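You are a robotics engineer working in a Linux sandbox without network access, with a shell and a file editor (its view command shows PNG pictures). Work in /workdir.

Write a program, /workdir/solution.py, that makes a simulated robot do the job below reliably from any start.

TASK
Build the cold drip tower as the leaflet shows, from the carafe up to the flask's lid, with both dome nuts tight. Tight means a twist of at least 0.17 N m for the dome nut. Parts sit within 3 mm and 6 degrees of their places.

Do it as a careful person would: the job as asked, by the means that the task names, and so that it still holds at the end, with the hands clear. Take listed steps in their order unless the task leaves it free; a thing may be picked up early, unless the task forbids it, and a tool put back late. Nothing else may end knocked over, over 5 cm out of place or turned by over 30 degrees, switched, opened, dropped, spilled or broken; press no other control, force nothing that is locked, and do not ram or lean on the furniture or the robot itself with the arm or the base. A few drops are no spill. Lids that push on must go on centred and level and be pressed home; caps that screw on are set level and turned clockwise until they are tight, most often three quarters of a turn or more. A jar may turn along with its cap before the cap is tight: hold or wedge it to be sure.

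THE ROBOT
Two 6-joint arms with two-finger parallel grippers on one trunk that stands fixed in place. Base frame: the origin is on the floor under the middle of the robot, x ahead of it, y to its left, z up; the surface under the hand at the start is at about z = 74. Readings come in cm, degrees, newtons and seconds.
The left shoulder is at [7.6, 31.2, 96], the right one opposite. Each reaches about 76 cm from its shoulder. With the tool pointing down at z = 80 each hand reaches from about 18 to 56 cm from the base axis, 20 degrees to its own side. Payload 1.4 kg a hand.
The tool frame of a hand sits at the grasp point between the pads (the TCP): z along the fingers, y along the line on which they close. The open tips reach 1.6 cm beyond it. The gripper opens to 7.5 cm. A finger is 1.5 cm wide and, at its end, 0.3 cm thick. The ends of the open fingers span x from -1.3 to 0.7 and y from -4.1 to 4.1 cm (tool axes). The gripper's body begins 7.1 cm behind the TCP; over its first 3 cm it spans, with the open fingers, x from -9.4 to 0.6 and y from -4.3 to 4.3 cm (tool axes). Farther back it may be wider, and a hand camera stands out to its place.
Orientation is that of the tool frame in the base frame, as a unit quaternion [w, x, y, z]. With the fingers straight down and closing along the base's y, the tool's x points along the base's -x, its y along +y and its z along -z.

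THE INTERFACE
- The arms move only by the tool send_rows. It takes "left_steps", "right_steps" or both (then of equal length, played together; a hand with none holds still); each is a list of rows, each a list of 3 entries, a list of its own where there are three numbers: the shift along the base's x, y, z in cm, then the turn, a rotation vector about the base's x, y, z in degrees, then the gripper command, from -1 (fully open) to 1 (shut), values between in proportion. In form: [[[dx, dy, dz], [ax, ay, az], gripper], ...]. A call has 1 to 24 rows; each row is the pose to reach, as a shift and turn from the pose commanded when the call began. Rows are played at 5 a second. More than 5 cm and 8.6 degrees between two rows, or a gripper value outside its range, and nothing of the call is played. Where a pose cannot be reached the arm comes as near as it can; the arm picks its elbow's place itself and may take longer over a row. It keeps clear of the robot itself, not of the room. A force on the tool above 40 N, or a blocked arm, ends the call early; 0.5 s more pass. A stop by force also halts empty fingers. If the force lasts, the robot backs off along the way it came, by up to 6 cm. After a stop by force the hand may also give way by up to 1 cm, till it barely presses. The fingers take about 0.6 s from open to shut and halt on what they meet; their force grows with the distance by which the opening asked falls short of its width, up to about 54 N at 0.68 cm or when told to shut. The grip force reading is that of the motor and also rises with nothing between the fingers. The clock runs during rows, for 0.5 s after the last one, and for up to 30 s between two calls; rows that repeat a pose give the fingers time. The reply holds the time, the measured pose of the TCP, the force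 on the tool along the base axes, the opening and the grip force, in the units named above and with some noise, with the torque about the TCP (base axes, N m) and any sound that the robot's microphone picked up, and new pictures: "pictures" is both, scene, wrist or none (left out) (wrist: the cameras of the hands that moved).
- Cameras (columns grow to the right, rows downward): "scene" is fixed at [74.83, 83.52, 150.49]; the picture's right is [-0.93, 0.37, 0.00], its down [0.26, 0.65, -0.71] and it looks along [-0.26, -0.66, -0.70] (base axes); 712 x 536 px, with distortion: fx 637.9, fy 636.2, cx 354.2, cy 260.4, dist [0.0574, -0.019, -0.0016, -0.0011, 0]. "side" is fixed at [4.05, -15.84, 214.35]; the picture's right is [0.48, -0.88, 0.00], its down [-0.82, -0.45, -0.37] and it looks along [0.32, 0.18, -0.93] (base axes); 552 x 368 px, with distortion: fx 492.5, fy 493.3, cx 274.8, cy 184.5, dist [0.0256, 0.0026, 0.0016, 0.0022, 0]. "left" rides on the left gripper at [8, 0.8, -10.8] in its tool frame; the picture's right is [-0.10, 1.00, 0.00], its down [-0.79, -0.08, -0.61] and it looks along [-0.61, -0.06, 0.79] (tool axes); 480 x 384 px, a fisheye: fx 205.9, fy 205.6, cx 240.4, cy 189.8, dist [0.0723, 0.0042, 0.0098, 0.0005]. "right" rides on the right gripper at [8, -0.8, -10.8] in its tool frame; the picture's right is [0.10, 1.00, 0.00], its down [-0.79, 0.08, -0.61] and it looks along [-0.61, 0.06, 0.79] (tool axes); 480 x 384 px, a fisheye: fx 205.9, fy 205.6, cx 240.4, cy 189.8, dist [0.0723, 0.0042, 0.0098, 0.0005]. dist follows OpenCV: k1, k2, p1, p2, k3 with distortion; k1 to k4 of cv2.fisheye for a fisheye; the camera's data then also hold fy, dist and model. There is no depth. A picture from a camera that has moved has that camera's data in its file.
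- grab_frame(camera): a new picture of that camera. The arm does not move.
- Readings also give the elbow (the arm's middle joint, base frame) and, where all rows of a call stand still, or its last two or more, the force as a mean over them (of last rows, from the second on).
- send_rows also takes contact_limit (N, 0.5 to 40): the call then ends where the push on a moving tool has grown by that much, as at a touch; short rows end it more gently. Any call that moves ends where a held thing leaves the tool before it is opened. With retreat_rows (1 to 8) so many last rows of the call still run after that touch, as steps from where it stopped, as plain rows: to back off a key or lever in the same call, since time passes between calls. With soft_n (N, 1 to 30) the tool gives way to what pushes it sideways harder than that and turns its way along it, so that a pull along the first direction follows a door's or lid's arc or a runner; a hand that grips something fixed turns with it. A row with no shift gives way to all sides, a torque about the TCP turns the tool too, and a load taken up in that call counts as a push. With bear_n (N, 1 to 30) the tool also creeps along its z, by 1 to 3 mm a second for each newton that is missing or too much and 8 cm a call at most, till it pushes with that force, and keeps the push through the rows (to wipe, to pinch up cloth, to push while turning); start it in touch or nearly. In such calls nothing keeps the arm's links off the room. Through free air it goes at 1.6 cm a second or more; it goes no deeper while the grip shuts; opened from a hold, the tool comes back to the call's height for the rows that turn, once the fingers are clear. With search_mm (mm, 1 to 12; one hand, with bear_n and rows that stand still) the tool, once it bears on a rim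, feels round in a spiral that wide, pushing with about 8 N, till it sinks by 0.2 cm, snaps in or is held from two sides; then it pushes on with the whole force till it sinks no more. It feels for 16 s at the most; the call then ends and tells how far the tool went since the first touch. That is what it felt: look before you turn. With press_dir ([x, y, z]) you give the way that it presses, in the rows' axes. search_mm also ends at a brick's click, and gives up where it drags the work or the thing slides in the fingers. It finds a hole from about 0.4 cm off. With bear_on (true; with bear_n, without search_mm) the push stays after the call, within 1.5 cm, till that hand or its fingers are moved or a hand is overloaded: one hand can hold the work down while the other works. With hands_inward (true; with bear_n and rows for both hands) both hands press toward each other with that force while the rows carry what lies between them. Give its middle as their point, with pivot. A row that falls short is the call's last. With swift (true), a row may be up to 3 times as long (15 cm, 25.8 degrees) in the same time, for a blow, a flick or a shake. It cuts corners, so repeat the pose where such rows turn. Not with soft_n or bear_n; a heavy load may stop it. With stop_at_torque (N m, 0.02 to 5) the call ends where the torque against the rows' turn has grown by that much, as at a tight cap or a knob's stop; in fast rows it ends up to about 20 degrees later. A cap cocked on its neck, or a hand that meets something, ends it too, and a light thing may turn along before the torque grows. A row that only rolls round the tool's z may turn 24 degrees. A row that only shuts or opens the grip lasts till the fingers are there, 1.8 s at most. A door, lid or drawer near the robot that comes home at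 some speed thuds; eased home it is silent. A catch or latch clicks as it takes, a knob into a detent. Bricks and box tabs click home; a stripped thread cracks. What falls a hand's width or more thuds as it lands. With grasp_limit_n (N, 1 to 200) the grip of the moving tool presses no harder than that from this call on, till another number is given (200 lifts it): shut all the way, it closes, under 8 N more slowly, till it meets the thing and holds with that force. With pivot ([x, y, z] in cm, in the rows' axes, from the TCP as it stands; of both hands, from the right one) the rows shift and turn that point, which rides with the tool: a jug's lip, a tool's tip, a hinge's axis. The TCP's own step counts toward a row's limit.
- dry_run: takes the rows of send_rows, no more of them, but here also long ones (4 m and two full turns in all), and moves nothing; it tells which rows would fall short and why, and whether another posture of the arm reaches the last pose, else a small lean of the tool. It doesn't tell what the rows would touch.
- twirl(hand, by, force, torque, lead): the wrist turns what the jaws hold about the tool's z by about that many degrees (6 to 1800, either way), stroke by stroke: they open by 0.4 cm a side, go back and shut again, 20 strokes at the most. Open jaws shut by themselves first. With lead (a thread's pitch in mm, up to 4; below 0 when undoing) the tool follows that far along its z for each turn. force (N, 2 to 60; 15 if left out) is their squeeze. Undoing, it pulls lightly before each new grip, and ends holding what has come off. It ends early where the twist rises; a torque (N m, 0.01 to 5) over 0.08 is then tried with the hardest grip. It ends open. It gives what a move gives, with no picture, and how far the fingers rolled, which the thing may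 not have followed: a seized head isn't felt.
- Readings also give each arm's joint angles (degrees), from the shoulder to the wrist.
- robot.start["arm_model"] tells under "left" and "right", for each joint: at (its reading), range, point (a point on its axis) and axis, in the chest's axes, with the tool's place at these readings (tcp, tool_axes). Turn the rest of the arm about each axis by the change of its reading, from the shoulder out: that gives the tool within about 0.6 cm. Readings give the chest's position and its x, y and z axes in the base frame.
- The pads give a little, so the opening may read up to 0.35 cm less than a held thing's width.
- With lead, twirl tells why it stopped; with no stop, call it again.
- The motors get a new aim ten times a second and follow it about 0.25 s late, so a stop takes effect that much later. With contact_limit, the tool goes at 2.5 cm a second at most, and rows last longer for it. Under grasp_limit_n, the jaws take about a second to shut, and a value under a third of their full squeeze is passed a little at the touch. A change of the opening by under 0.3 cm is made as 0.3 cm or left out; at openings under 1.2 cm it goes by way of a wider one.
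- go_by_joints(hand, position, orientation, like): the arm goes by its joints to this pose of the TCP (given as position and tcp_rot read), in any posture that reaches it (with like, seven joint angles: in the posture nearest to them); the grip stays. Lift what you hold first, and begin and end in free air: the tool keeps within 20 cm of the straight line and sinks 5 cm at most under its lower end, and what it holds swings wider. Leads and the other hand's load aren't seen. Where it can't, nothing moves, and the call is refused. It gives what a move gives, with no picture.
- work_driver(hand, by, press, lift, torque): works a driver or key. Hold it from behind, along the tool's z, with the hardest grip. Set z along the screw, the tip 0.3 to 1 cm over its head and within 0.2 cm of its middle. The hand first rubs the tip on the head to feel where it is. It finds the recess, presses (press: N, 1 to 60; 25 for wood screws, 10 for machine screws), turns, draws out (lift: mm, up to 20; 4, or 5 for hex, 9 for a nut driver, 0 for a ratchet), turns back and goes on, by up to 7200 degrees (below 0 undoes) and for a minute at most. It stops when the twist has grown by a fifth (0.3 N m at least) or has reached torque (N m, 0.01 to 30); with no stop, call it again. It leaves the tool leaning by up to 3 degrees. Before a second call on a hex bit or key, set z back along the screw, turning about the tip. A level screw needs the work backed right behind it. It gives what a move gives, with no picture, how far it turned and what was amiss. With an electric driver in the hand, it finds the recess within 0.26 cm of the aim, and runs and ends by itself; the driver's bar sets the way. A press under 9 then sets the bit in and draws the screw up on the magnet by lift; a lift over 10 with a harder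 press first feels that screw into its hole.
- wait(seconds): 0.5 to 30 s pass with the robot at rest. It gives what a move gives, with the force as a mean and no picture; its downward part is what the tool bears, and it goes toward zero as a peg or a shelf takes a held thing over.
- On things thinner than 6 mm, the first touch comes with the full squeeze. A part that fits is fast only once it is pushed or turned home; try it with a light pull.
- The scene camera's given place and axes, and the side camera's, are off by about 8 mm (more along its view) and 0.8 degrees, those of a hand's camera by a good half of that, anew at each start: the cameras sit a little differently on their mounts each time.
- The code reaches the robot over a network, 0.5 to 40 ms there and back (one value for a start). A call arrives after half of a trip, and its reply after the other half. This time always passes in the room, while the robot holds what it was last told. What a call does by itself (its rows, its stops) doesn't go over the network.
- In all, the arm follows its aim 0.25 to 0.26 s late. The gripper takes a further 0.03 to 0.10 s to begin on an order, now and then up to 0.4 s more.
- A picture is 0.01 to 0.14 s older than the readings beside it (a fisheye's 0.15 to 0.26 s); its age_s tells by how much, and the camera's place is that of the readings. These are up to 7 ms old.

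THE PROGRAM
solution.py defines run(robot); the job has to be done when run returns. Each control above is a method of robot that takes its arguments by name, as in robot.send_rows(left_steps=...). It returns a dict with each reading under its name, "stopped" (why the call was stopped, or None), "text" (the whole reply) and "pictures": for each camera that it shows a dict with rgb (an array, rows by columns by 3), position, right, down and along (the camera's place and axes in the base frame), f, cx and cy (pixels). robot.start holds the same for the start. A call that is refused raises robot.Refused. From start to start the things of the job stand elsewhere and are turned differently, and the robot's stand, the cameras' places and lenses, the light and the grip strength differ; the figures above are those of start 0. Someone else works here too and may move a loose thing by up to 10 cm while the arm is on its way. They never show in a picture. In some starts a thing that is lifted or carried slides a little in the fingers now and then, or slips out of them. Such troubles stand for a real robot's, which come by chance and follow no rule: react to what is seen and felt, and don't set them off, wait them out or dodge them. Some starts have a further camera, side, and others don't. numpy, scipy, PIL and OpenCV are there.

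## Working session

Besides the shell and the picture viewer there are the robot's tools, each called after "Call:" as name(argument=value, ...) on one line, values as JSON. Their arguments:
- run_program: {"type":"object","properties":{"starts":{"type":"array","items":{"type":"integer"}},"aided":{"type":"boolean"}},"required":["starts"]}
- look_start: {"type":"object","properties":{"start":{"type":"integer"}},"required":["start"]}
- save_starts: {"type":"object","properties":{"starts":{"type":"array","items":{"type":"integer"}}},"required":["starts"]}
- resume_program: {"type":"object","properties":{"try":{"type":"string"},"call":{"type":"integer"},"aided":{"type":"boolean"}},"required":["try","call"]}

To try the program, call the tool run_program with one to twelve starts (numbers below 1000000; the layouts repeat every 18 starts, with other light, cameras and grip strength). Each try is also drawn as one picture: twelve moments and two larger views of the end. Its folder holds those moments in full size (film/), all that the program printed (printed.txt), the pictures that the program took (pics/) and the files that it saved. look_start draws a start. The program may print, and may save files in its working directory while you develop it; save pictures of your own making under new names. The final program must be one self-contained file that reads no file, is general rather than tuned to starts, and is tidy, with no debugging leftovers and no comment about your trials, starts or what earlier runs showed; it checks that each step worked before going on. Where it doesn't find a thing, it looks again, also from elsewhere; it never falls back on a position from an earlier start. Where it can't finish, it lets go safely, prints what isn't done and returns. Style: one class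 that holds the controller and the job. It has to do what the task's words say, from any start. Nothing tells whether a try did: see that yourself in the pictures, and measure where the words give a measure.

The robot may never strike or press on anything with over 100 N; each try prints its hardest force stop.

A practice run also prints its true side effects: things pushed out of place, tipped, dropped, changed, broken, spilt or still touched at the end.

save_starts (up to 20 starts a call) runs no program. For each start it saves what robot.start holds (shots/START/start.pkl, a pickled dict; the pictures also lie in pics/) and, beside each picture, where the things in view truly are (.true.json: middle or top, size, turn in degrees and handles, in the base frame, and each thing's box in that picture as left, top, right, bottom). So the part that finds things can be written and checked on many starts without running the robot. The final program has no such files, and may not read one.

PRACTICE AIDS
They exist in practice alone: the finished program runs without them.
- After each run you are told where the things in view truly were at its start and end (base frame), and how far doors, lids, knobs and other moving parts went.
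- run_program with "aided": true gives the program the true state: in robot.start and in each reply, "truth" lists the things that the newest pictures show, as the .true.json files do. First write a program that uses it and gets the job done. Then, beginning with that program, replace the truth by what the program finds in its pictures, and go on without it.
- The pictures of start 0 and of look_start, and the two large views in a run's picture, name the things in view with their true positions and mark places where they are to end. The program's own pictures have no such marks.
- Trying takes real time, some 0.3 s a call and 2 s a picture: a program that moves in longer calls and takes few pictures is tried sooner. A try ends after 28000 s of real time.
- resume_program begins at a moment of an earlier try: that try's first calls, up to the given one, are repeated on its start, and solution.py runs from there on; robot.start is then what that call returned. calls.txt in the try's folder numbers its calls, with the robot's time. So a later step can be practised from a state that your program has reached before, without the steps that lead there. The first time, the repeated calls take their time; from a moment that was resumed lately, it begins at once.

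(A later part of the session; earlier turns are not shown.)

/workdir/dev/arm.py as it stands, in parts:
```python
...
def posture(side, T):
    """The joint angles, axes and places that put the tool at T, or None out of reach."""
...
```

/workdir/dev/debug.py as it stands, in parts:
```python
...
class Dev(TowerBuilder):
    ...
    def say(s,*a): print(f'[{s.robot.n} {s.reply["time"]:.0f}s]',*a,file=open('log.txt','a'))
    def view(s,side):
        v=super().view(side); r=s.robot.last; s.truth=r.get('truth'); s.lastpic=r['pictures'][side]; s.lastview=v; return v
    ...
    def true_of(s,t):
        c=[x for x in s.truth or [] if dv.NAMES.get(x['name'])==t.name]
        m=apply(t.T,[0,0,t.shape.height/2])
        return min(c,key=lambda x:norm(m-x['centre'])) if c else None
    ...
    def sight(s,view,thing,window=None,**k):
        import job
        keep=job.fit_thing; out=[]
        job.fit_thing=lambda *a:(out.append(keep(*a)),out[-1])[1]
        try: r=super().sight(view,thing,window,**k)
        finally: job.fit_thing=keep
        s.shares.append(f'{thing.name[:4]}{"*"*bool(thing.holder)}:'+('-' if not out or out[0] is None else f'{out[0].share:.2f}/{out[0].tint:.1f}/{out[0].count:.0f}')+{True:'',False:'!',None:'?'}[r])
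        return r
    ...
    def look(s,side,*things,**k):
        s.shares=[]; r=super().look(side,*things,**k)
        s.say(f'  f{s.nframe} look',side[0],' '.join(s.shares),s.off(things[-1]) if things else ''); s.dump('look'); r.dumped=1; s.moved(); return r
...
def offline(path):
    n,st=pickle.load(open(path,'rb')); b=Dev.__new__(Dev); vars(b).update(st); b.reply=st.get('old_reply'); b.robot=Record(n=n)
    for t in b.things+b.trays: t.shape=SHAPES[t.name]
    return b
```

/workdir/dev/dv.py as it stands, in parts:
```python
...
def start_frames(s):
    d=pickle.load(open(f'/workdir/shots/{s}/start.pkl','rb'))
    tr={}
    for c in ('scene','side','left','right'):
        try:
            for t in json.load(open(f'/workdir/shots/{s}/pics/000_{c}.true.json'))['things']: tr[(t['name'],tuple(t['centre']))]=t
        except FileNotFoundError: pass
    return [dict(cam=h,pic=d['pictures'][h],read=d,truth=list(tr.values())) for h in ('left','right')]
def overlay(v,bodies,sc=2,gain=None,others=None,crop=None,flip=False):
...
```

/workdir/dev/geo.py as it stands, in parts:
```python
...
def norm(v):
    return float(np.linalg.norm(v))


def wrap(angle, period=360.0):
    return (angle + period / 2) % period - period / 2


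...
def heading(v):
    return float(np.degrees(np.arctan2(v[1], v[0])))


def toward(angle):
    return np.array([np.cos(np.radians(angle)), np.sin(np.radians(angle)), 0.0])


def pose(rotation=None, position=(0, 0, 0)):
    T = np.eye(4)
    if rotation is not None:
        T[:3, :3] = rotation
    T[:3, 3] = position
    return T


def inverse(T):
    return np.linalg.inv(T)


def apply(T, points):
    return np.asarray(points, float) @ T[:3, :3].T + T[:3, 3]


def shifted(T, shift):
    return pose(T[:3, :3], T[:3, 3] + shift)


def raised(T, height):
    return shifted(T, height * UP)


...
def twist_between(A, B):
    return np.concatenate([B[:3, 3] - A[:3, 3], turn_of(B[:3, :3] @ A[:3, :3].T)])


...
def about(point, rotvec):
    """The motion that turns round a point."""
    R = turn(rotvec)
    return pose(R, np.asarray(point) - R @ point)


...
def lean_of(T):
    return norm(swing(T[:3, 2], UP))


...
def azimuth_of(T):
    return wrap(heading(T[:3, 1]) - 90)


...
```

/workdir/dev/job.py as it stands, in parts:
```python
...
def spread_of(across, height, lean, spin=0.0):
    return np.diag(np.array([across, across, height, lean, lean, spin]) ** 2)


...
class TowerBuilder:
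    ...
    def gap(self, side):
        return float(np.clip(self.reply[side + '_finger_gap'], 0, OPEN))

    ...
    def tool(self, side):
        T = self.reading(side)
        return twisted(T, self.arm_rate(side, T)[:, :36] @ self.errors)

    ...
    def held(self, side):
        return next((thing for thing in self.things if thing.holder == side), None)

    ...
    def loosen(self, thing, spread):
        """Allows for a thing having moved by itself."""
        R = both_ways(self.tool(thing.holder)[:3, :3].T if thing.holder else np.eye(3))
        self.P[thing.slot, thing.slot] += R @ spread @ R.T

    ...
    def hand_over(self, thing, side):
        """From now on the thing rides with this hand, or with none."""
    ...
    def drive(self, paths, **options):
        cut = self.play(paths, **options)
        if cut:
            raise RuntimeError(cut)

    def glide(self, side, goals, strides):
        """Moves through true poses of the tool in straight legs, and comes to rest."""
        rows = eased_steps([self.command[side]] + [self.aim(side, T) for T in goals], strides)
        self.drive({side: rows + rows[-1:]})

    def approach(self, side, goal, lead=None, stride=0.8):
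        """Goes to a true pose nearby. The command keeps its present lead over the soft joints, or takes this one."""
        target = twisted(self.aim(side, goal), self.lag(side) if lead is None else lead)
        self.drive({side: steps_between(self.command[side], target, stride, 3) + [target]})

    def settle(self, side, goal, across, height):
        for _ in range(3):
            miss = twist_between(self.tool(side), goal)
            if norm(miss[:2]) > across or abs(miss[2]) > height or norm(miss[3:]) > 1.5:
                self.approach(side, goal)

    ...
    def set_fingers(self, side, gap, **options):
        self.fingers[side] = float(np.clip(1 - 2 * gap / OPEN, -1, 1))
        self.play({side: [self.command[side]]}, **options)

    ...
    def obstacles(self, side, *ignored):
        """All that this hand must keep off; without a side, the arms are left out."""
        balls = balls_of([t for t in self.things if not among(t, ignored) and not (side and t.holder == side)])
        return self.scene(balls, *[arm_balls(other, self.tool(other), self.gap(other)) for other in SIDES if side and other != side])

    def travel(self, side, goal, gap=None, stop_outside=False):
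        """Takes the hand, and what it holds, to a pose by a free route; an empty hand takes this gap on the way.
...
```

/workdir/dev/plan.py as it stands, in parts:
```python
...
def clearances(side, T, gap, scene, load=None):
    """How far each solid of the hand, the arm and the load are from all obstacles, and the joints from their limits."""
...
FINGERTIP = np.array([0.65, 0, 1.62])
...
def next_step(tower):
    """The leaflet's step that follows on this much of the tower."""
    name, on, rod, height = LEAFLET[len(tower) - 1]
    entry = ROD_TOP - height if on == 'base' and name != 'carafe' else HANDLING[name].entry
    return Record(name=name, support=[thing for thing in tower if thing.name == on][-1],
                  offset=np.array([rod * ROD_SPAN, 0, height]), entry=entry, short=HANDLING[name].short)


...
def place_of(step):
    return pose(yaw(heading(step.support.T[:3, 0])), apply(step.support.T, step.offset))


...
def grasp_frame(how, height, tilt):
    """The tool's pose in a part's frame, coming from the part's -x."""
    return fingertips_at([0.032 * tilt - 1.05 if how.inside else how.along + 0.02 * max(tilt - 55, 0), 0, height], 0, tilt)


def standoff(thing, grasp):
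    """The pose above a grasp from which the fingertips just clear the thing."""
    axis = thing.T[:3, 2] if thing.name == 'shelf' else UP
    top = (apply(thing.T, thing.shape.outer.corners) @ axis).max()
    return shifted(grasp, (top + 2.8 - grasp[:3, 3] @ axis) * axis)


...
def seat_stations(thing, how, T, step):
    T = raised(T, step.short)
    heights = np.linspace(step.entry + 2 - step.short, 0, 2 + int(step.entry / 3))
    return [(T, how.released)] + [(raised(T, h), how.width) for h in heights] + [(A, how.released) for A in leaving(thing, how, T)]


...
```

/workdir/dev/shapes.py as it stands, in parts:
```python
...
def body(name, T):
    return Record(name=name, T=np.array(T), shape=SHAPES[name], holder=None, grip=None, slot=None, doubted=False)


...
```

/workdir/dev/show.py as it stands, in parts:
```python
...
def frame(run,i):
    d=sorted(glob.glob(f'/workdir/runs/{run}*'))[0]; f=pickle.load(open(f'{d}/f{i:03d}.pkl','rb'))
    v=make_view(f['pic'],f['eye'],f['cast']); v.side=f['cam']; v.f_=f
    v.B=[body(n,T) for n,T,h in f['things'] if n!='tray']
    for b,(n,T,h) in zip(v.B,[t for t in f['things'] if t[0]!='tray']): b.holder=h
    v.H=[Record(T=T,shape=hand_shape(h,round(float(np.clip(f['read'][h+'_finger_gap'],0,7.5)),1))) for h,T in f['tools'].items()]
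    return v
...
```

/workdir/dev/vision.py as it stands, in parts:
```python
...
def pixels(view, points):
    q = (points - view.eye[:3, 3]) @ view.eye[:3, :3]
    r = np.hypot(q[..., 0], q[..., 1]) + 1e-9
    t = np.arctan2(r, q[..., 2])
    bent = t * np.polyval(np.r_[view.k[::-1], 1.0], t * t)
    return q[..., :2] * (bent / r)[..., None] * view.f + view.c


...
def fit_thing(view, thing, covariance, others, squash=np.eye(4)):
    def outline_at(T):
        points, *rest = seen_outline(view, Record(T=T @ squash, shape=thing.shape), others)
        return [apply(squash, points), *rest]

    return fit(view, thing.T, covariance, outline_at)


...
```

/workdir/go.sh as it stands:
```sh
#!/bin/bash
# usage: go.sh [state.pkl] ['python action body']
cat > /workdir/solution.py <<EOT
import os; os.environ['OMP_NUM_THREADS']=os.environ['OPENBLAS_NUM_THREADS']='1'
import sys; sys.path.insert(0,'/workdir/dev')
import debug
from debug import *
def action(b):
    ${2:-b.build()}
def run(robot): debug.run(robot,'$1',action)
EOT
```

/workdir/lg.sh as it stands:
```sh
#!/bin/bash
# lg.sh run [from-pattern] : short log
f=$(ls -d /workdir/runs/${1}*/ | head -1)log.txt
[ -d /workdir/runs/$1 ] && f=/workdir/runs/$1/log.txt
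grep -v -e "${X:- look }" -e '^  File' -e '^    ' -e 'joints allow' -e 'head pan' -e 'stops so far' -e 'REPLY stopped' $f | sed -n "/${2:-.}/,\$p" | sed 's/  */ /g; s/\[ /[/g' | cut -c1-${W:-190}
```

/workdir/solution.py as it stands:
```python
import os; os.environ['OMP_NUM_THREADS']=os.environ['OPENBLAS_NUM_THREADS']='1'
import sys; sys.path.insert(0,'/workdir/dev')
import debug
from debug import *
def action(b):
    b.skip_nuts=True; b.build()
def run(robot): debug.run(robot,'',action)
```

```bash
cd /workdir/dev; cat > t8.py <<'E'
from debug import *
for run,st in [('043_start1','t1'),('043_start6','t1'),('043_start6','t2'),('043_start7','t3'),('043_start8','t2'),('043_start10','t1'),('043_start15','t1')]:
    b=offline(f'/workdir/runs/{run}/state_{st}.pkl')
    th=b.held('right') or b.held('left'); side=th.holder; step=next_step(b.tower); sc=b.obstacles(None,th)
    print(run,st,side,'base',b.tower[0].T[:2,3],'%.0f'%heading(b.tower[0].T[:3,0]))
    G=inverse(th.grip); print('  rel az %.0f tilt %.0f'%(azimuth_of(G),180-lean_of(G)),'tip',apply(G,FINGERTIP))
    for spin in SPINS[::24]:
        T=place_of(step)@spin@G
        aside=abs(wrap(azimuth_of(T)-heading(T[:3,3]-SHOULDERS[side])))
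        if aside>100: continue
        print('  az %.0f aside %.0f'%(azimuth_of(T),aside))
        for A,g in seat_stations(th,th.how,T,step):
            c,m=clearances(side,A,g,sc); k=np.argmin(c/ROOM_NEEDED)
            p=posture(side,A)
            print('     z %.1f worst solid %d %.2f margin %.1f'%(A[2,3],k,c[k],m), p and p.angles.round(0))
E
python3 t8.py 2>&1 | head -120
```

```text
043_start1 t1 right base [45.06  5.98] -33
  rel az -90 tilt 35 tip [-0.08 -0.22 -0.53]
  az 58 aside 15
     z 88.7 worst solid 7 2.49 margin 53.6 [ 41.  39.  77.  30.   9. -14.]
     z 104.8 worst solid 0 -9.00 margin -90.0 None
     z 101.6 worst solid 6 5.10 margin 19.4 [ 41.  41.  44.  61.   9. -14.]
     z 98.4 worst solid 4 3.38 margin 32.4 [ 41.  38.  56.  52.   9. -14.]
     z 95.2 worst solid 7 2.50 margin 41.4 [ 41.  37.  65.  44.   9. -14.]
     z 91.9 worst solid 7 2.49 margin 48.3 [ 41.  38.  72.  37.   9. -14.]
     z 88.7 worst solid 7 2.49 margin 53.6 [ 41.  39.  77.  30.   9. -14.]
     z 91.7 worst solid 7 2.50 margin 48.7 [ 41.  38.  72.  36.   9. -14.]
     z 91.7 worst solid 7 2.51 margin 56.8 [ 39.  26.  91.  30.  10. -16.]
043_start6 t1 right base [41.39 11.25] 77
  rel az -59 tilt 38 tip [ 0.35 -0.14 -0.38]
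  az 18 aside 32
     z 88.8 worst solid 11 1.27 margin 53.4 [ 52.  41.  75.  30. -17.  31.]
     z 104.9 worst solid 0 -9.00 margin -90.0 None
     z 101.7 worst solid 4 2.40 margin 19.7 [ 52.  43.  41.  62. -17.  31.]
     z 98.5 worst solid 7 1.42 margin 32.5 [ 52.  40.  54.  52. -17.  31.]
     z 95.3 worst solid 7 0.97 margin 41.4 [ 52.  39.  63.  44. -17.  31.]
     z 92.0 worst solid 7 0.78 margin 48.2 [ 52.  39.  70.  37. -17.  31.]
     z 88.8 worst solid 11 1.27 margin 53.4 [ 52.  41.  75.  30. -17.  31.]
     z 91.8 worst solid 7 0.76 margin 48.6 [ 52.  39.  70.  36. -17.  31.]
     z 91.8 worst solid 7 0.69 margin 55.9 [ 56.  29.  87.  31. -19.  34.]
043_start6 t2 right base [41.43 11.24] 77
  rel az -52 tilt 39 tip [ 0.2  -0.22 -0.44]
  az 25 aside 25
     z 88.7 worst solid 7 0.95 margin 54.5 [ 53.  40.  77.  27. -18.  23.]
     z 104.8 worst solid 0 -9.00 margin -90.0 [ 53.  50.  22.  73. -18.  23.]
     z 101.6 worst solid 6 2.62 margin 23.2 [ 53.  41.  46.  58. -18.  23.]
     z 98.4 worst solid 7 1.35 margin 34.8 [ 53.  39.  57.  48. -18.  23.]
     z 95.2 worst solid 7 0.94 margin 43.1 [ 53.  38.  66.  41. -18.  23.]
     z 92.0 worst solid 7 0.95 margin 49.5 [ 53.  38.  72.  34. -18.  23.]
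     z 88.7 worst solid 7 0.95 margin 54.5 [ 53.  40.  77.  27. -18.  23.]
     z 91.7 worst solid 7 0.95 margin 49.9 [ 53.  39.  73.  33. -18.  23.]
     z 91.7 worst solid 7 0.96 margin 58.7 [ 57.  28.  89.  28. -20.  26.]
043_start7 t3 right base [46.57  5.52] -89
  rel az -83 tilt 36 tip [ 0.08 -0.3  -0.44]
  az 8 aside 33
     z 88.8 worst solid 7 2.19 margin 47.4 [ 45.  42.  71.  35. -20.  32.]
     z 104.9 worst solid 0 -9.00 margin -90.0 None
     z 101.7 worst solid 6 4.48 margin 3.1 [ 45.  48.  32.  69. -20.  32.]
     z 98.4 worst solid 7 3.49 margin 23.3 [ 45.  43.  48.  58. -20.  32.]
     z 95.2 worst solid 7 2.33 margin 33.9 [ 45.  41.  58.  49. -20.  32.]
     z 92.0 worst solid 7 2.26 margin 41.6 [ 45.  41.  66.  42. -20.  32.]
     z 88.8 worst solid 7 2.19 margin 47.4 [ 45.  42.  71.  35. -20.  32.]
     z 91.8 worst solid 7 2.26 margin 42.0 [ 45.  41.  66.  41. -20.  32.]
     z 91.8 worst solid 7 2.26 margin 49.3 [ 49.  31.  82.  37. -22.  36.]
043_start8 t2 right base [46.92  5.81] 71
  rel az -68 tilt 41 tip [ 0.1  -0.09  0.11]
  az 4 aside 38
     z 89.3 worst solid 7 1.71 margin 53.2 [ 47.  41.  74.  32. -26.  36.]
     z 105.4 worst solid 0 -9.00 margin -90.0 None
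     z 102.2 worst solid 4 3.14 margin 18.8 [ 47.  44.  39.  64. -26.  36.]
     z 98.9 worst solid 7 2.91 margin 32.0 [ 47.  41.  53.  54. -26.  36.]
     z 95.7 worst solid 7 1.84 margin 41.0 [ 47.  40.  62.  46. -26.  36.]
     z 92.5 worst solid 7 1.77 margin 47.9 [ 47.  40.  69.  38. -26.  36.]
     z 89.3 worst solid 7 1.71 margin 53.2 [ 47.  41.  74.  32. -26.  36.]
     z 92.3 worst solid 7 1.77 margin 48.3 [ 47.  40.  69.  38. -26.  36.]
     z 92.3 worst solid 7 1.77 margin 53.5 [ 52.  31.  83.  35. -29.  41.]
043_start10 t1 right base [46.83 10.57] -5
  rel az -115 tilt 39 tip [-0.19 -0.18 -0.01]
  az 60 aside 15
     z 89.2 worst solid 7 1.51 margin 48.6 [ 43.  45.  67.  29.   9. -14.]
     z 105.3 worst solid 0 -9.00 margin -90.0 None
     z 102.1 worst solid 0 -9.00 margin -90.0 None
     z 98.9 worst solid 7 2.47 margin 26.4 [ 43.  47.  42.  52.   9. -14.]
     z 95.7 worst solid 7 1.67 margin 36.1 [ 43.  45.  54.  43.   9. -14.]
     z 92.4 worst solid 7 1.56 margin 43.2 [ 43.  44.  61.  36.   9. -14.]
     z 89.2 worst solid 7 1.51 margin 48.6 [ 43.  45.  67.  29.   9. -14.]
     z 92.2 worst solid 7 1.56 margin 43.6 [ 43.  45.  62.  35.   9. -14.]
     z 92.2 worst solid 7 1.56 margin 64.1 [ 41.  31.  83.  27.  11. -16.]
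043_start15 t1 right base [36.85 11.72] -3
  rel az -88 tilt 34 tip [-0.03 -0.24 -0.53]
  az 89 aside 36
     z 88.7 worst solid 7 2.31 margin 49.7 [ 50.  40.  75.  37.  21. -35.]
     z 104.8 worst solid 0 -9.00 margin -90.0 None
     z 101.6 worst solid 6 5.06 margin 14.5 [ 50.  43.  40.  69.  21. -35.]
     z 98.4 worst solid 5 3.37 margin 27.4 [ 50.  39.  53.  59.  21. -35.]
     z 95.2 worst solid 7 2.42 margin 35.7 [ 50.  38.  63.  51.  21. -35.]
     z 91.9 worst solid 7 2.37 margin 43.0 [ 50.  38.  70.  44.  21. -35.]
     z 88.7 worst solid 7 2.31 margin 49.7 [ 50.  40.  75.  37.  21. -35.]
     z 91.7 worst solid 7 2.36 margin 43.5 [ 50.  38.  70.  43.  21. -35.]
     z 91.7 worst solid 7 2.36 margin 47.4 [ 45.  29.  85.  39.  23. -39.]
```

```bash
cd /workdir; X=xxxx W=200 ./lg.sh 043_start7 "pick shelf" | head -24; X=xxxx W=200 ./lg.sh 043_start12 "pick shelf" | head -12
```

```text
[131 148s] pick shelf right az 20 tilt 39 worst 1.3 [56.48 -23.34 75.54]
[133 154s] f63 look r valv:0.75/0.9/195 spac:1.00/0.9/91 shel:0.71/0.8/126 cara:-? shel:0.89/0.8/264 err[0.3 -0.28 -0.05] lean 0.2/0
[135 155s] f64 look r spac:1.00/1.0/74 valv:0.77/1.0/172 shel:0.88/0.5/109 flas:0.95/0.9/18 shel:0.91/0.7/240 err[0.3 -0.3 -0.05] lean 0.2/0
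[142 166s] f65 look r valv:0.83/1.0/135 spac:0.98/0.9/100 shel:-? cara:-? shel*:0.40/0.4/259! err[-1.06 -0.6 0.07] lean 1.3/34
[143 168s] let go
[145 172s] TROUBLE RuntimeError('the shelf is not in the hand as it should be') pick:479 < fetch:511 < add_part:699 < persist:788
[145 172s] == saved t1
[145 172s] FIND AGAIN shelf [56.88 -23.36 76.31]
[148 176s] f66 look r base:0.84/0.7/150 spac:0.98/0.8/60 spac:0.89/0.9/56 shel:0.99/0.9/116 
[148 176s] pick shelf right az 22 tilt 39 worst 1.9 [58.13 -23.85 75.56]
[150 180s] f67 look r valv:0.77/0.9/121 spac:0.99/0.9/85 shel:0.88/0.8/149 flas:0.94/0.8/45 shel:0.90/0.9/271 err[0.34 -0.34 -0.05] lean 0.6/0
[152 181s] f68 look r valv:0.93/0.9/107 spac:0.98/1.0/50 shel:0.93/0.6/100 flas:0.91/0.9/45 shel:0.92/0.7/265 err[0.32 -0.37 -0.04] lean 0.5/0
[159 193s] f69 look r valv:0.72/0.9/106 spac:0.98/0.9/100 shel:-? flas:0.94/0.9/32 shel*:0.32/0.4/256! err[-0.99 -0.76 0.21] lean 0.6/35
[160 195s] let go
[162 199s] TROUBLE RuntimeError('the shelf is not in the hand as it should be') pick:479 < fetch:511 < add_part:699 < persist:788
[162 199s] == saved t2
[162 199s] FIND AGAIN shelf [59.08 -24. 76.48]
[165 202s] f70 look r base:0.93/0.8/143 spac:1.00/0.7/62 spac:0.95/0.9/56 shel:0.99/0.9/122 
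[165 202s] pick shelf right az 5 tilt 25 worst 1.9 [59.52 -23.94 75.33]
[167 206s] f71 look r shel:0.97/0.9/149 shel:0.93/0.9/271 err[0.29 -0.39 0.05] lean 19.2/19
[169 207s] f72 look r shel:0.90/0.7/88 shel:0.90/0.8/213 err[0.31 -0.38 0.04] lean 19.4/19
[173 216s] f73 look r spac:1.00/0.8/18 valv:1.00/1.0/41 shel:0.76/1.0/86 flas:-? shel*:0.94/0.8/243 err[0.2 -0.34 -0.08] lean 12.0/12
[173 216s] gap 2.66 grip moved [0.06 -0.03 0.09 0.6 -8.56 -1.14]
[173 216s] seat shelf
[84 104s] pick shelf right az 43 tilt 36 worst 1.5 [53.05 -29.42 75.28]
[87 113s] f38 look r shel:0.86/0.9/190 base:0.82/0.9/137 cara:0.95/0.9/22 flas:0.90/1.0/38 shel:0.88/0.9/273 err[0.24 -0.33 -0.11] lean 4.5/4
[89 114s] f39 look r shel:0.80/0.9/194 base:0.80/0.9/132 cara:0.90/0.9/34 flas:0.95/1.0/38 shel:0.83/0.8/260 err[0.23 -0.32 -0.09] lean 4.4/4
[96 126s] f40 look r shel:0.90/0.9/159 spac:-? base:0.86/0.9/137 cara:0.90/0.9/20 shel*:0.36/0.4/242! err[-0.99 -0.73 0.45] lean 6.0/22
[97 128s] let go
[99 133s] TROUBLE RuntimeError('the shelf is not in the hand as it should be') pick:479 < fetch:511 < add_part:699 < persist:788
[99 133s] == saved t2
[99 133s] FIND AGAIN shelf [53.7 -29.65 76.04]
[102 136s] f41 look r shel:0.88/0.6/157 spac:-? spac:0.96/0.7/27 cara:-? 
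[102 136s] TRUTH elsewhere shelf [52.8, -27.7, 76.1] tilt 3 yaw -79.0
[102 136s] pick shelf right az 41 tilt 36 worst 1.5 [52.8 -27.96 75.27]
[104 141s] f42 look r shel:0.95/0.9/137 base:0.83/0.9/128 cara:0.96/0.9/22 flas:0.86/1.0/40 shel:0.88/0.9/270 err[0.07 -0.34 -0.03] lean 3.2/3
```

```bash
cd /workdir/dev; python3 show.py 043_start7 all 0 64 65 69 71 72 73
```

```text
(no output)
```

View /workdir/v/s.png

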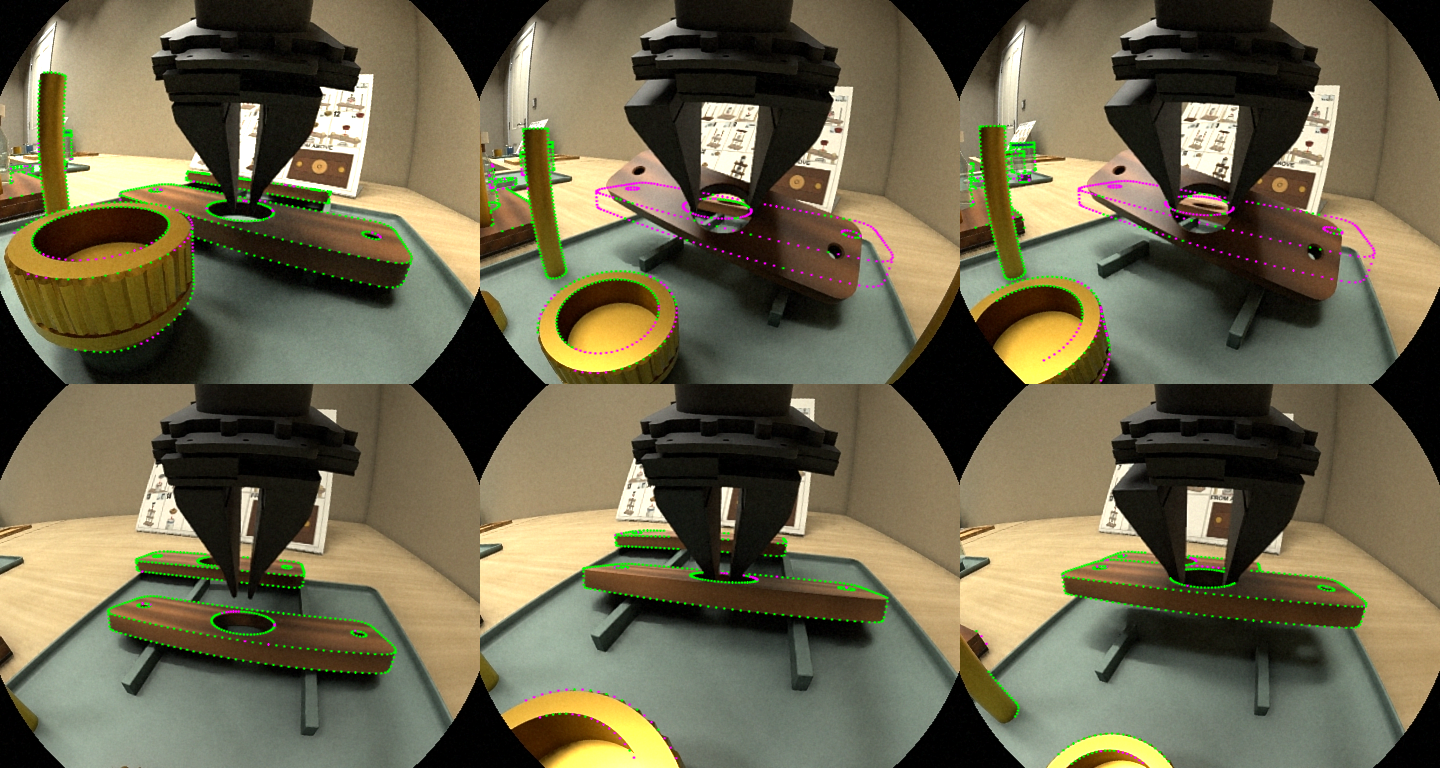

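```bash
cd /workdir/dev; grep -n "saved" ../runs/043_start7/log.txt | head -5; cat > shelf1.py <<'E'
from debug import *
def trials(b,todo,side='right'):
    sh=min([t for t in b.things if t.name=='shelf'],key=lambda t:t.T[0,3]); home=sh.T.copy(); how=HANDLING['shelf']
    az=wrap(heading(home[:3,0])-90,180); first=True
    for tilt,h,off,sq,rel in todo:
        def goal():
            R=pose(yaw(wrap(az-heading(sh.T[:3,0]),360)+rel))
            spin=pose(yaw(90*np.sign(wrap(az-heading(sh.T[:3,0])))+rel))
            return sh.T@spin@shifted(grasp_frame(how,h,tilt),[off,0,0])
        if first: b.travel(side,standoff(sh,goal()),how.opened); first=False
        else: b.glide(side,[raised(goal(),2.2)],2.0)
        b.loosen(sh,spread_of(1,.3,5,5)); b.sight(b.view(side),sh,spread_of(1,.3,6,6))
        b.approach(side,raised(goal(),.8),stride=1.2); b.look(side,sh)
        b.settle(side,goal(),.12,.12)
        G0=inverse(sh.T)@b.tool(side)
        b.set_fingers(side,how.width+2.5,grasp_limit_n=sq); b.drive({side:[b.command[side]]*2}); g0=b.gap(side)
        T0=b.tool(side); b.hand_over(sh,side)
        b.glide(side,[raised(T0,2.5)],1.5)
        C=b.command[side]; b.drive({side:[raised(C,2.5),C,shifted(C,[1.5,0,1]),C,shifted(C,[0,1.5,1]),C,C,C]})
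        b.loosen(sh,spread_of(.5,.5,8,4)); v=b.view(side); ok=b.sight(v,sh,spread_of(.5,.5,12,4)); x=b.true_of(sh)
        b.say('TRIAL tilt',tilt,'h',h,'off',off,'sq',sq,'rel',rel,'| tip',apply(G0,FINGERTIP),'gap',g0,b.gap(side),'F',b.reply[side+'_gripper_force'],ok,'true tilt',x['tilt'],'z',x['centre'][2],'moved',twist_between(inverse(G0),sh.grip)[[0,2,4]])
        flipped=x['tilt']>15 or not ok or b.gap(side)>4.2
        b.glide(side,[shifted(T0,(home[:3,3]-(T0@inverse(G0))[:3,3])*[1,1,0]+[0,0,.1]-(1.3*toward(az) if x['tilt']>15 else 0))],1.5)
        b.hand_over(sh,None); b.set_fingers(side,how.opened); sh.T=home.copy()
        b.glide(side,[raised(b.tool(side),2.5)],1.5)
E
cd ..; ./go.sh /workdir/runs/043_start7/state_2.pkl 'import shelf1; shelf1.trials(b,[(t,h,o,s,0) for t in (33,39,45) for h in (-.5,.2) for s in (12,40) for o in (-.3,0,.3)])'
```

```text
14:[8 11s] == saved survey
23:[30 46s] == saved 0
60:[71 92s] == saved 1
116:[131 148s] == saved 2
123:[145 172s] == saved t1
```

Call:
resume_program(try="043_start7", call=131, aided=true)

```text
start 7: the program ran to its end; ended at 778 s after 510 calls; force stops 0; side effects: none; picture: runs/044_start7/film.png
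truly, at the start (base frame, cm): drip tower base middle [62.3, 8.3, 87.8], turned 147.0 degrees; small carafe middle [63.8, 44.7, 78.7], turned -90.0 degrees; drip collar middle [54.3, 44.7, 75.5], turned -90.0 degrees; tower shelf middle [69.4, -19.0, 75.9], turned -92.0 degrees; tower shelf middle [56.1, -23.0, 76.2], turned -92.0 degrees; spacer tube middle [49.3, -12.7, 79.6], turned -92.0 degrees; spacer tube middle [48.5, -32.7, 79.6], turned -92.0 degrees; grounds beaker middle [63.8, 36.2, 78.0], turned -90.0 degrees; stem filter middle [52.7, 38.4, 76.7], turned -84.0 degrees; spreader dish middle [54.3, 27.7, 75.2], turned -90.0 degrees; drip valve middle [47.4, -22.6, 76.4], turned -92.0 degrees; flask seal middle [44.8, 40.7, 75.5], turned -90.0 degrees; water flask middle [63.8, 27.7, 79.1], turned -90.0 degrees; flask lid middle [44.8, 31.7, 75.9], turned -90.0 degrees; dome nut middle [43.5, -15.0, 75.6], turned 88.0 degrees; dome nut middle [42.9, -30.0, 75.6], turned 88.0 degrees
truly, at the end (base frame, cm): drip tower base middle [46.3, 5.8, 87.8], turned 91.0 degrees; small carafe middle [46.4, 5.8, 79.9], turned -84.0 degrees; drip collar middle [46.4, 5.7, 84.4], turned -65.0 degrees; tower shelf middle [72.3, -19.1, 75.3], turned -92.0 degrees; tower shelf middle [66.1, -24.4, 76.2], turned -90.0 degrees; spacer tube middle [49.4, -12.7, 79.6], turned -92.0 degrees; spacer tube middle [48.6, -32.7, 79.6], turned -92.0 degrees; grounds beaker middle [63.8, 36.2, 78.0], turned -90.0 degrees; stem filter middle [52.7, 38.4, 76.7], turned -84.0 degrees; spreader dish middle [54.3, 27.7, 75.2], turned -90.0 degrees; drip valve middle [47.5, -22.6, 76.4], turned -92.0 degrees; flask seal middle [44.8, 40.7, 75.5], turned -90.0 degrees; water flask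 middle [63.8, 27.7, 79.1], turned -90.0 degrees; flask lid middle [44.8, 31.7, 75.9], turned -90.0 degrees; dome nut middle [43.6, -15.0, 75.6], turned 88.0 degrees; dome nut middle [43.0, -29.9, 75.6], turned 88.0 degrees
parts 2 wall 752 cpu 14
```

```bash
cd /workdir; grep TRIAL runs/044_start7/log.txt | sed 's/  */ /g; s/\[ /[/g; s/^.*TRIAL//' | cut -c1-170
```

```text
 tilt 33 h -0.5 off -0.3 sq 12 rel 0 | tip [-0.04 0.24 -0.56] gap 3.02 3.39 F 0.1 True true tilt 27 z 77.8 moved [0.12 1.06 -27.26]
 tilt 33 h -0.5 off 0 sq 12 rel 0 | tip [0.04 -0.06 -0.38] gap 2.7 2.7 F 0.0 True true tilt 1 z 78.0 moved [0.08 -0.07 0.22]
 tilt 33 h -0.5 off 0.3 sq 12 rel 0 | tip [0.02 -0.36 -0.48] gap 2.56 2.56 F 0.1 True true tilt 1 z 78.1 moved [-0.08 0.09 0.29]
 tilt 33 h -0.5 off -0.3 sq 40 rel 0 | tip [0.05 0.29 -0.6 ] gap 2.9 2.9 F 0.0 True true tilt 1 z 78.3 moved [0.55 0.12 0.21]
 tilt 33 h -0.5 off 0 sq 40 rel 0 | tip [-0.07 -0.04 -0.55] gap 2.66 2.72 F 0.1 True true tilt 1 z 78.3 moved [0.2 0.03 0.53]
 tilt 33 h -0.5 off 0.3 sq 40 rel 0 | tip [0.03 -0.18 -0.71] gap 2.48 2.5 F 0.1 True true tilt 1 z 78.0 moved [0.08 0.03 -0.18]
 tilt 33 h 0.2 off -0.3 sq 12 rel 0 | tip [-0.01 0.25 0.16] gap 3.02 3.02 F 0.1 True true tilt 1 z 77.9 moved [0.09 0.03 0.29]
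 tilt 33 h 0.2 off 0 sq 12 rel 0 | tip [0.01 -0. 0.14] gap 3.3 3.3 F 0.0 True true tilt 1 z 78.1 moved [0.2 0.33 0.59]
 tilt 33 h 0.2 off 0.3 sq 12 rel 0 | tip [0.05 -0.21 0.08] gap 3.07 3.41 F 0.0 True true tilt 24 z 77.5 moved [-0.57 0.85 -25.53]
 tilt 33 h 0.2 off -0.3 sq 40 rel 0 | tip [-0.01 0.31 0.25] gap 3.01 3.02 F 0.0 True true tilt 1 z 78.0 moved [0.1 -0.1 0.43]
 tilt 33 h 0.2 off 0 sq 40 rel 0 | tip [-0.09 0.02 0.1 ] gap 3.17 3.39 F 0.0 True true tilt 24 z 77.8 moved [-0.37 0.66 -25.31]
 tilt 33 h 0.2 off 0.3 sq 40 rel 0 | tip [-0.1 -0.33 0.29] gap 3.07 3.07 F 0.1 True true tilt 1 z 78.2 moved [-0.38 0.19 0.24]
 tilt 39 h -0.5 off -0.3 sq 12 rel 0 | tip [0.03 0.16 -0.63] gap 3.02 3.39 F 0.1 False true tilt 33 z 78.1 moved [1.42 0.07 2.17]
 tilt 39 h -0.5 off 0 sq 12 rel 0 | tip [0. -0.18 -0.48] gap 3.1 3.39 F 0.1 False true tilt 35 z 78.3 moved [1.31 0.29 1.96]
 tilt 39 h -0.5 off 0.3 sq 12 rel 0 | tip [-0.01 -0.44 -0.7 ] gap 3.07 3.39 F 0.0 False true tilt 34 z 78.2 moved [1.27 0.5 1.59]
 tilt 39 h -0.5 off -0.3 sq 40 rel 0 | tip [-0.05 0.17 -0.41] gap 5.18 5.18 F 0.0 None true tilt 0 z 76.2 moved [2.17 0.21 3.43]
 tilt 39 h -0.5 off 0 sq 40 rel 0 | tip [0.27 -1.82 0.69] gap 5.15 5.18 F 0.1 False true tilt 0 z 76.2 moved [0.22 -0.03 0.49]
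 tilt 39 h -0.5 off 0.3 sq 40 rel 0 | tip [0.02 -0.6 -0.55] gap 5.2 5.2 F 0.1 True true tilt 0 z 76.2 moved [-1.25 0.78 6.12]
 tilt 39 h 0.2 off -0.3 sq 12 rel 0 | tip [-0.02 0.13 -0.01] gap 5.15 5.15 F 0.1 False true tilt 0 z 76.2 moved [0.01 -0.01 0.01]
 tilt 39 h 0.2 off 0 sq 12 rel 0 | tip [-0. -0.24 0.15] gap 5.15 5.15 F 0.0 False true tilt 0 z 76.2 moved [0.1 -0.01 0.17]
 tilt 39 h 0.2 off 0.3 sq 12 rel 0 | tip [0.05 -0.51 0.21] gap 5.15 5.15 F 0.1 False true tilt 0 z 76.2 moved [-0.12 -0.08 -0.09]
 tilt 39 h 0.2 off -0.3 sq 40 rel 0 | tip [-0.03 0.24 0.03] gap 5.15 5.15 F 0.2 None true tilt 0 z 76.2 moved [0.12 0.04 -0.09]
 tilt 39 h 0.2 off 0 sq 40 rel 0 | tip [-0.04 -0.18 0.09] gap 5.22 5.22 F 0.0 None true tilt 0 z 76.2 moved [-0.03 0.01 -0.02]
 tilt 39 h 0.2 off 0.3 sq 40 rel 0 | tip [0.01 -0.49 0.18] gap 5.2 5.2 F 0.1 False true tilt 0 z 76.2 moved [-0.09 -0.03 -0.09]
 tilt 45 h -0.5 off -0.3 sq 12 rel 0 | tip [0.02 0.03 -0.65] gap 5.15 5.15 F 0.1 False true tilt 0 z 76.2 moved [-0.03 -0.02 -0.09]
 tilt 45 h -0.5 off 0 sq 12 rel 0 | tip [-0.03 -0.37 -0.54] gap 5.22 5.22 F 0.0 None true tilt 0 z 76.2 moved [0.27 -0.06 0.51]
 tilt 45 h -0.5 off 0.3 sq 12 rel 0 | tip [0.1 -0.65 -0.53] gap 5.15 5.15 F 0.1 False true tilt 0 z 76.2 moved [-0.01 -0.02 0.17]
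 tilt 45 h -0.5 off -0.3 sq 40 rel 0 | tip [0.03 -0.21 -0.42] gap 5.15 5.15 F 0.1 False true tilt 0 z 76.2 moved [-0.06 -0.06 0.11]
 tilt 45 h -0.5 off 0 sq 40 rel 0 | tip [0.04 -0.39 -0.49] gap 5.14 5.14 F 0.0 False true tilt 0 z 76.2 moved [-0.1 -0.01 -0.38]
 tilt 45 h -0.5 off 0.3 sq 40 rel 0 | tip [-0.02 -0.67 -0.61] gap 5.18 5.18 F 0.0 False true tilt 0 z 76.2 moved [-0.14 0.03 -0.36]
 tilt 45 h 0.2 off -0.3 sq 12 rel 0 | tip [0. -0.11 0.11] gap 5.22 5.22 F 0.0 None true tilt 0 z 76.2 moved [-0.03 0.01 -0.15]
 tilt 45 h 0.2 off 0 sq 12 rel 0 | tip [-0.03 -0.3 0.08] gap 5.22 5.22 F 0.1 True true tilt 0 z 76.2 moved [0.05 0.41 10.01]
 tilt 45 h 0.2 off 0.3 sq 12 rel 0 | tip [0.04 -0.64 0.02] gap 5.25 5.25 F 0.1 False true tilt 0 z 76.2 moved [-0.14 -0.03 -0.1 ]
 tilt 45 h 0.2 off -0.3 sq 40 rel 0 | tip [0. -0.14 0.16] gap 5.25 5.25 F 0.1 False true tilt 0 z 76.2 moved [-0.05 0.01 -0.1 ]
 tilt 45 h 0.2 off 0 sq 40 rel 0 | tip [-0.01 -0.45 0.14] gap 5.15 5.15 F 0.1 None true tilt 0 z 76.2 moved [-0.01 -0.01 0. ]
 tilt 45 h 0.2 off 0.3 sq 40 rel 0 | tip [-0.01 -0.74 0.15] gap 5.2 5.2 F 0.0 None true tilt 0 z 76.2 moved [0.18 -0.03 0.27]
```

```bash
cd /workdir; W=210 ./lg.sh 043_start3 "^.337 " | head -20; W=210 ./lg.sh 043_start15 "^.406 " | head -22
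```

```text
[337 396s] gap 3.1 grip moved [0.38 0.02 0.58 0.22 -5.26 0.24]
[337 396s] seat shelf
[342 407s] miss [7.83 0.57 -4.1 0.19 -0.04 -1.34] true [-7.89 -0.41 4.1 ] 0 F [-0.8, -0.5, -1.5] lag [0.26 0.06 0.26] gap 3.1
[345 410s] miss [0.22 0.12 -3.52 0.62 -0.75 -0.14] true [-0.19 -0.01 3.5 ] 1 F [0.3, 1.2, 0.2] lag [0.23 0.12 0.37] gap 3.1
[348 411s] miss [-0.01 0.04 -2.77 0.54 -0.28 -0.02] true [0.01 -0.01 2.8 ] 1 F [0.0, 2.0, 0.2] lag [0.25 0.06 0.66] gap 3.1
[351 413s] miss [-0.05 -0.02 -1.79 -0.04 0.17 -0.16] true [0.01 0.09 1.8 ] 0 F [2.9, 2.5, 2.3] lag [0.2 0.09 0.56] gap 3.1
[354 415s] miss [-0.1 0. -0.02 -0.33 0.46 -0.04] true [0.01 0.09 0.1 ] 1 F [1.3, 2.3, 1.6] lag [0.18 0.05 0.33] gap 3.1
[355 416s] let go
[358 419s] TRUTH elsewhere shelf [39.0, 1.2, 102.3] tilt 1 yaw 88.0
[359 419s] check shel:0.18/0.4/153! err[5.73 1.03 -2.43] lean 0.3/1
[359 419s] miss [-0.06 0.01 -0.02 -0.21 0.25 -0.08] true [-5.49 -0.81 2.5 ] 1 F [0.1, 1.4, -0.3] lag [0.08 0.14 0.55] gap 3.06
[359 419s] TROUBLE RuntimeError('the shelf does not sit in its place') check_seat:685 < add_part:710 < persist:788
[359 419s] == saved t1
[359 419s] FIND AGAIN shelf [44.73 2.23 99.27]
[362 425s] TRUTH elsewhere shelf [31.6, -28.0, 102.7] tilt 16 yaw 73.0
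[362 425s] f178 find l ['shelf'] 
[364 429s] f179 find l ['shelf'] 
[366 432s] TRUTH elsewhere shelf [44.1, -28.6, 95.7] tilt 21 yaw 85.0
[366 432s] f180 find r ['shelf'] shel:0.64/1.0/109 shelf err[26.82 -11.02 -11.69] lean 14.5/0
[366 432s] pick shelf right az 38 tilt 48 worst 1.7 [71.36 -8.97 75.83]
[406 436s] gap 2.85 grip moved [0.18 0.15 0.27 -1.7 -4.09 4.38]
[406 436s] seat shelf
[411 445s] miss [0.4 1.15 -5.03 -0.28 -0.26 -0.08] true [-0.51 -1.15 5. ] 0 F [-2.2, -2.6, -2.8] lag [0.03 0.28 0.3 ] gap 2.85
[414 447s] miss [0.02 0.15 -3.57 0.52 -0.36 -0.08] true [-0.11 -0.15 3.5 ] 1 F [5.2, 4.8, 3.6] lag [0.03 0.15 0.33] gap 2.85
[417 448s] miss [0.08 0.06 -2.66 0.52 -0.51 0.19] true [-0.11 -0.05 2.6 ] 1 F [2.1, 3.0, 0.4] lag [0.05 0.15 0.69] gap 2.85
[420 450s] miss [0.04 0. -1.71 -0.33 -0.09 0.16] true [-0.11 0.05 1.7 ] 0 F [1.8, 1.5, -0.2] lag [0.1 0.15 0.69] gap 2.85
[423 452s] miss [0.03 -0.07 -0.09 -0.75 0.12 0.17] true [-0.11 0.05 0.1 ] 1 F [1.5, 1.8, 2.6] lag [0.04 0.13 0.32] gap 2.85
[424 453s] let go
[428 457s] check shel:0.33/0.5/137! err[0.15 1.21 -1.02] lean 1.3/11
[428 457s] miss [-0.02 -0.05 -0.33 -1.25 0.15 0.37] true [-0.01 -1.35 1.4 ] 11 F [0.8, 2.6, 0.6] lag [-0. -0.12 0.26] gap 0.78
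[428 457s] TROUBLE RuntimeError('the shelf is not down in its place') add_part:714 < persist:788
[428 457s] == saved t2
[428 457s] TROUBLE RuntimeError('the shelf is not down in its place') add_part:714 < persist:788
[428 457s] == saved t3
[428 457s] TROUBLE RuntimeError('the shelf is not down in its place') add_part:714 < persist:788
[428 457s] == saved t4
[428 457s] TROUBLE RuntimeError('the shelf is not down in its place') add_part:714 < persist:788
[428 457s] == saved t5
[428 457s] TROUBLE RuntimeError('the shelf is not down in its place') add_part:714 < persist:788
[428 457s] == saved t6
[428 457s] TROUBLE RuntimeError('the shelf is not down in its place') add_part:714 < persist:788
[428 457s] == saved t7
```

```bash
cd /workdir/dev; cat > t9.py <<'E'
from show import *
from plan import FINGERTIP
v=frame('043_start7',65); sh=[b for b in v.B if b.holder][0]; tool=v.f_['tools']['right']
best=None
for a in (-20,-30,-40):
    T=tool@about(inverse(tool)[:3,:3]@(sh.T[:3,3]+[0,0,.6])+inverse(tool)[:3,3],[0,a,0])@inverse(tool)@sh.T
    r=fit_thing(v,body('shelf',T),np.diag([.7,.7,.7,6,6,6])**2,v.H)
    print(a,r.share,r.count)
    if best is None or r.share>best.share: best=r
sh.T=best.T; G=inverse(sh.T)@tool
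print('rel tilt',180-lean_of(G),'az',azimuth_of(G),'tips',apply(G,[[.65,0,1.62],[-.4,0,1.62]]),'gap',v.f_['read']['right_finger_gap'])
im=overlay(v,[sh],5,others=v.H,crop=(pixels(v,sh.T[:3,3]),80),flip=True)
v2=frame('043_start7',73); s2=[b for b in v2.B if b.holder][0]
im2=overlay(v2,[s2],5,others=v2.H,crop=(pixels(v2,s2.T[:3,3]),80),flip=True)
cv2.imwrite('/workdir/v/s.png',np.hstack([im,im2])[...,::-1])
E
python3 t9.py; cat world.py; python3 - <<'E'
import sys; sys.path.insert(0,'/workdir/dev')
from dv import *; from arm import *
for s in range(18):
    tr=start_frames(s)[0]['truth']
    print(s,[(t['centre'][:2],t['yaw'],t['tilt'],round(norm(np.array(t['centre'][:2])-[6,-30])),round(norm(np.array(t['centre'][:2])-[6,30]))) for t in tr if t['name'] in('tower shelf','drip tower base')])
E
```

```text
-20 0.8453269498252572 240.0
-30 0.8294500883595667 234.0
-40 0.825912741079998 234.0
rel tilt 4.940414716758795 az -67.38675427213894 tips [[-0.19  0.42  0.75]
 [ 0.21 -0.54  0.84]] gap 3.39
from dv import *
from plan import *
def layout(s):
    B=truth_bodies(start_frames(s)[0]['truth'])
    v=[b for b in B if b.name=='valve'][0]; f=[b for b in B if b.name=='filter'][0]
    def tray(b,off):
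        R=yaw(wrap(heading(b.T[:3,0]),180) ); R=R if R[0,1]>0 else R@yaw(180)
        return body('tray',pose(R,(b.T[:3,3]+R@[0,off,0])*[1,1,0]+[0,0,74]))
    for b in B:
        if b.shape.round: b.T0=b.T.copy()
    tr=[tray([b for b in B if b.name=='filter'][0],0),tray(v,7.3)]; tr[0].T[:3,:3]=yaw(90)
    for b in B:
        if b.shape.round: b.T[:3,:3]=np.eye(3)
    return B,tr
def scene_of(B,room): return Record(balls=balls_of(B),room=room,errors={h:np.zeros(18) for h in SHOULDERS})
SEQ=[('carafe',0,1.75),('collar',0,9.44),('shelf',0,13.5),('beaker',0,13.5),('filter',0,15.0),('dish',0,20.04),('spacer',1,14.7),('spacer',-1,14.7),('shelf',0,25.2),('nut',1,26.4),('nut',-1,26.4),('valve',0,24.23),('seal',0,26.77),('flask',0,26.27),('lid',0,35.12)]
def feas(s,baseT=None,show=True):
    B,tr=layout(s); room=room_round(tr[1]); base=[b for b in B if b.name=='base'][0]
    if baseT is not None: base.T=baseT
    done=[];out=[]
    for nm,x,z in SEQ:
        place=base.T@pose(None,[7.8*x,0,z]); entry=27.6-z if nm in('shelf','spacer','nut') else HANDLING[nm].entry
        c=[b for b in B if b.name==nm and not any(b is d for d in done)]
        P=[(plan_transfer(b,place,entry,scene_of([o for o in B if o is not b],room)),b) for b in c]
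        p,b=max(P,key=lambda p:p[0].score); b.T=place; done.append(b)
        out.append((nm,getattr(p,'side','-')[0],getattr(p,'worst',-9),lean_of(p.grasp@pose(turn([180,0,0]))) if hasattr(p,'grasp') else 0))
    if show: print('%2d'%s,' '.join(f'{n[:3]}:{h}{t:.0f}{"*" if w<.9 else " "}{w:4.1f}' for n,h,w,t in out))
    return out
if __name__=='__main__':
    for s in range(18):
        t=time.time()
        try: feas(s)
        except Exception as e: print(s,repr(e))
    print(time.time()-t)
0 [([52.6, 10.1], -18.0, 0, 61, 51), ([60.3, -12.4], 69.0, 4, 57, 69), ([49.7, -18.9], -89.0, 0, 45, 66)]
1 [([44.9, 5.9], -33.0, 0, 53, 46), ([57.0, -20.7], -80.0, 5, 52, 72), ([46.1, -24.1], -91.0, 0, 41, 67)]
2 [([38.2, 8.0], -140.0, 0, 50, 39), ([48.9, -17.4], -111.0, 9, 45, 64), ([35.4, -20.7], 82.0, 0, 31, 59)]
3 [([62.8, 3.7], 0.0, 0, 66, 63), ([67.8, -36.5], 93.0, 9, 62, 91), ([55.2, -29.1], -90.0, 0, 49, 77)]
4 [([43.0, 4.6], 84.0, 0, 51, 45), ([54.3, -20.3], 100.0, 9, 49, 70), ([41.3, -23.1], -89.0, 0, 36, 64)]
5 [([38.7, 12.9], -148.0, 0, 54, 37), ([48.0, -14.7], -73.0, 6, 45, 61), ([36.8, -18.6], -87.0, 0, 33, 58)]
6 [([50.1, 11.4], -142.0, 0, 60, 48), ([64.1, -21.1], -98.0, 9, 59, 77), ([52.2, -18.9], -98.0, 0, 48, 67)]
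7 [([62.3, 8.3], 147.0, 0, 68, 60), ([69.4, -19.0], -92.0, 9, 64, 80), ([56.1, -23.0], -92.0, 0, 51, 73)]
8 [([46.7, 6.1], -109.0, 0, 54, 47), ([54.0, -27.9], 74.0, 16, 48, 75), ([40.7, -23.4], -96.0, 0, 35, 64)]
9 [([38.5, 12.9], -113.0, 0, 54, 37), ([52.3, -17.4], 102.0, 5, 48, 66), ([40.6, -19.8], -96.0, 0, 36, 61)]
10 [([46.7, 10.6], 175.0, 0, 57, 45), ([65.3, -28.5], 65.0, 11, 59, 83), ([51.5, -23.8], -90.0, 0, 46, 70)]
11 [([49.3, 2.0], 13.0, 0, 54, 52), ([50.5, -14.0], 176.0, 14, 47, 63), ([51.7, -29.9], -96.0, 0, 46, 75)]
12 [([39.5, 4.7], -124.0, 0, 48, 42), ([52.9, -29.0], -77.0, 4, 47, 75), ([41.5, -23.8], -90.0, 0, 36, 64)]
13 [([50.9, 12.1], 92.0, 0, 62, 48), ([70.3, -3.1], 64.0, 6, 70, 72), ([56.2, -22.4], -109.0, 3, 51, 73)]
14 [([35.1, 12.2], 151.0, 0, 51, 34), ([37.5, -3.6], 0.0, 16, 41, 46), ([36.5, -18.8], -90.0, 0, 32, 58)]
15 [([36.7, 11.9], 177.0, 0, 52, 36), ([47.3, -22.7], -116.0, 5, 42, 67), ([36.3, -19.0], -91.0, 0, 32, 58)]
16 [([39.9, 7.9], 133.0, 0, 51, 40), ([47.1, -17.1], 85.0, 2, 43, 63), ([38.1, -26.5], 87.0, 19, 32, 65)]
17 [([58.4, -4.0], 32.0, 0, 58, 62), ([65.7, -32.2], -111.0, 0, 60, 86), ([55.0, -33.2], -93.0, 0, 49, 80)]
```

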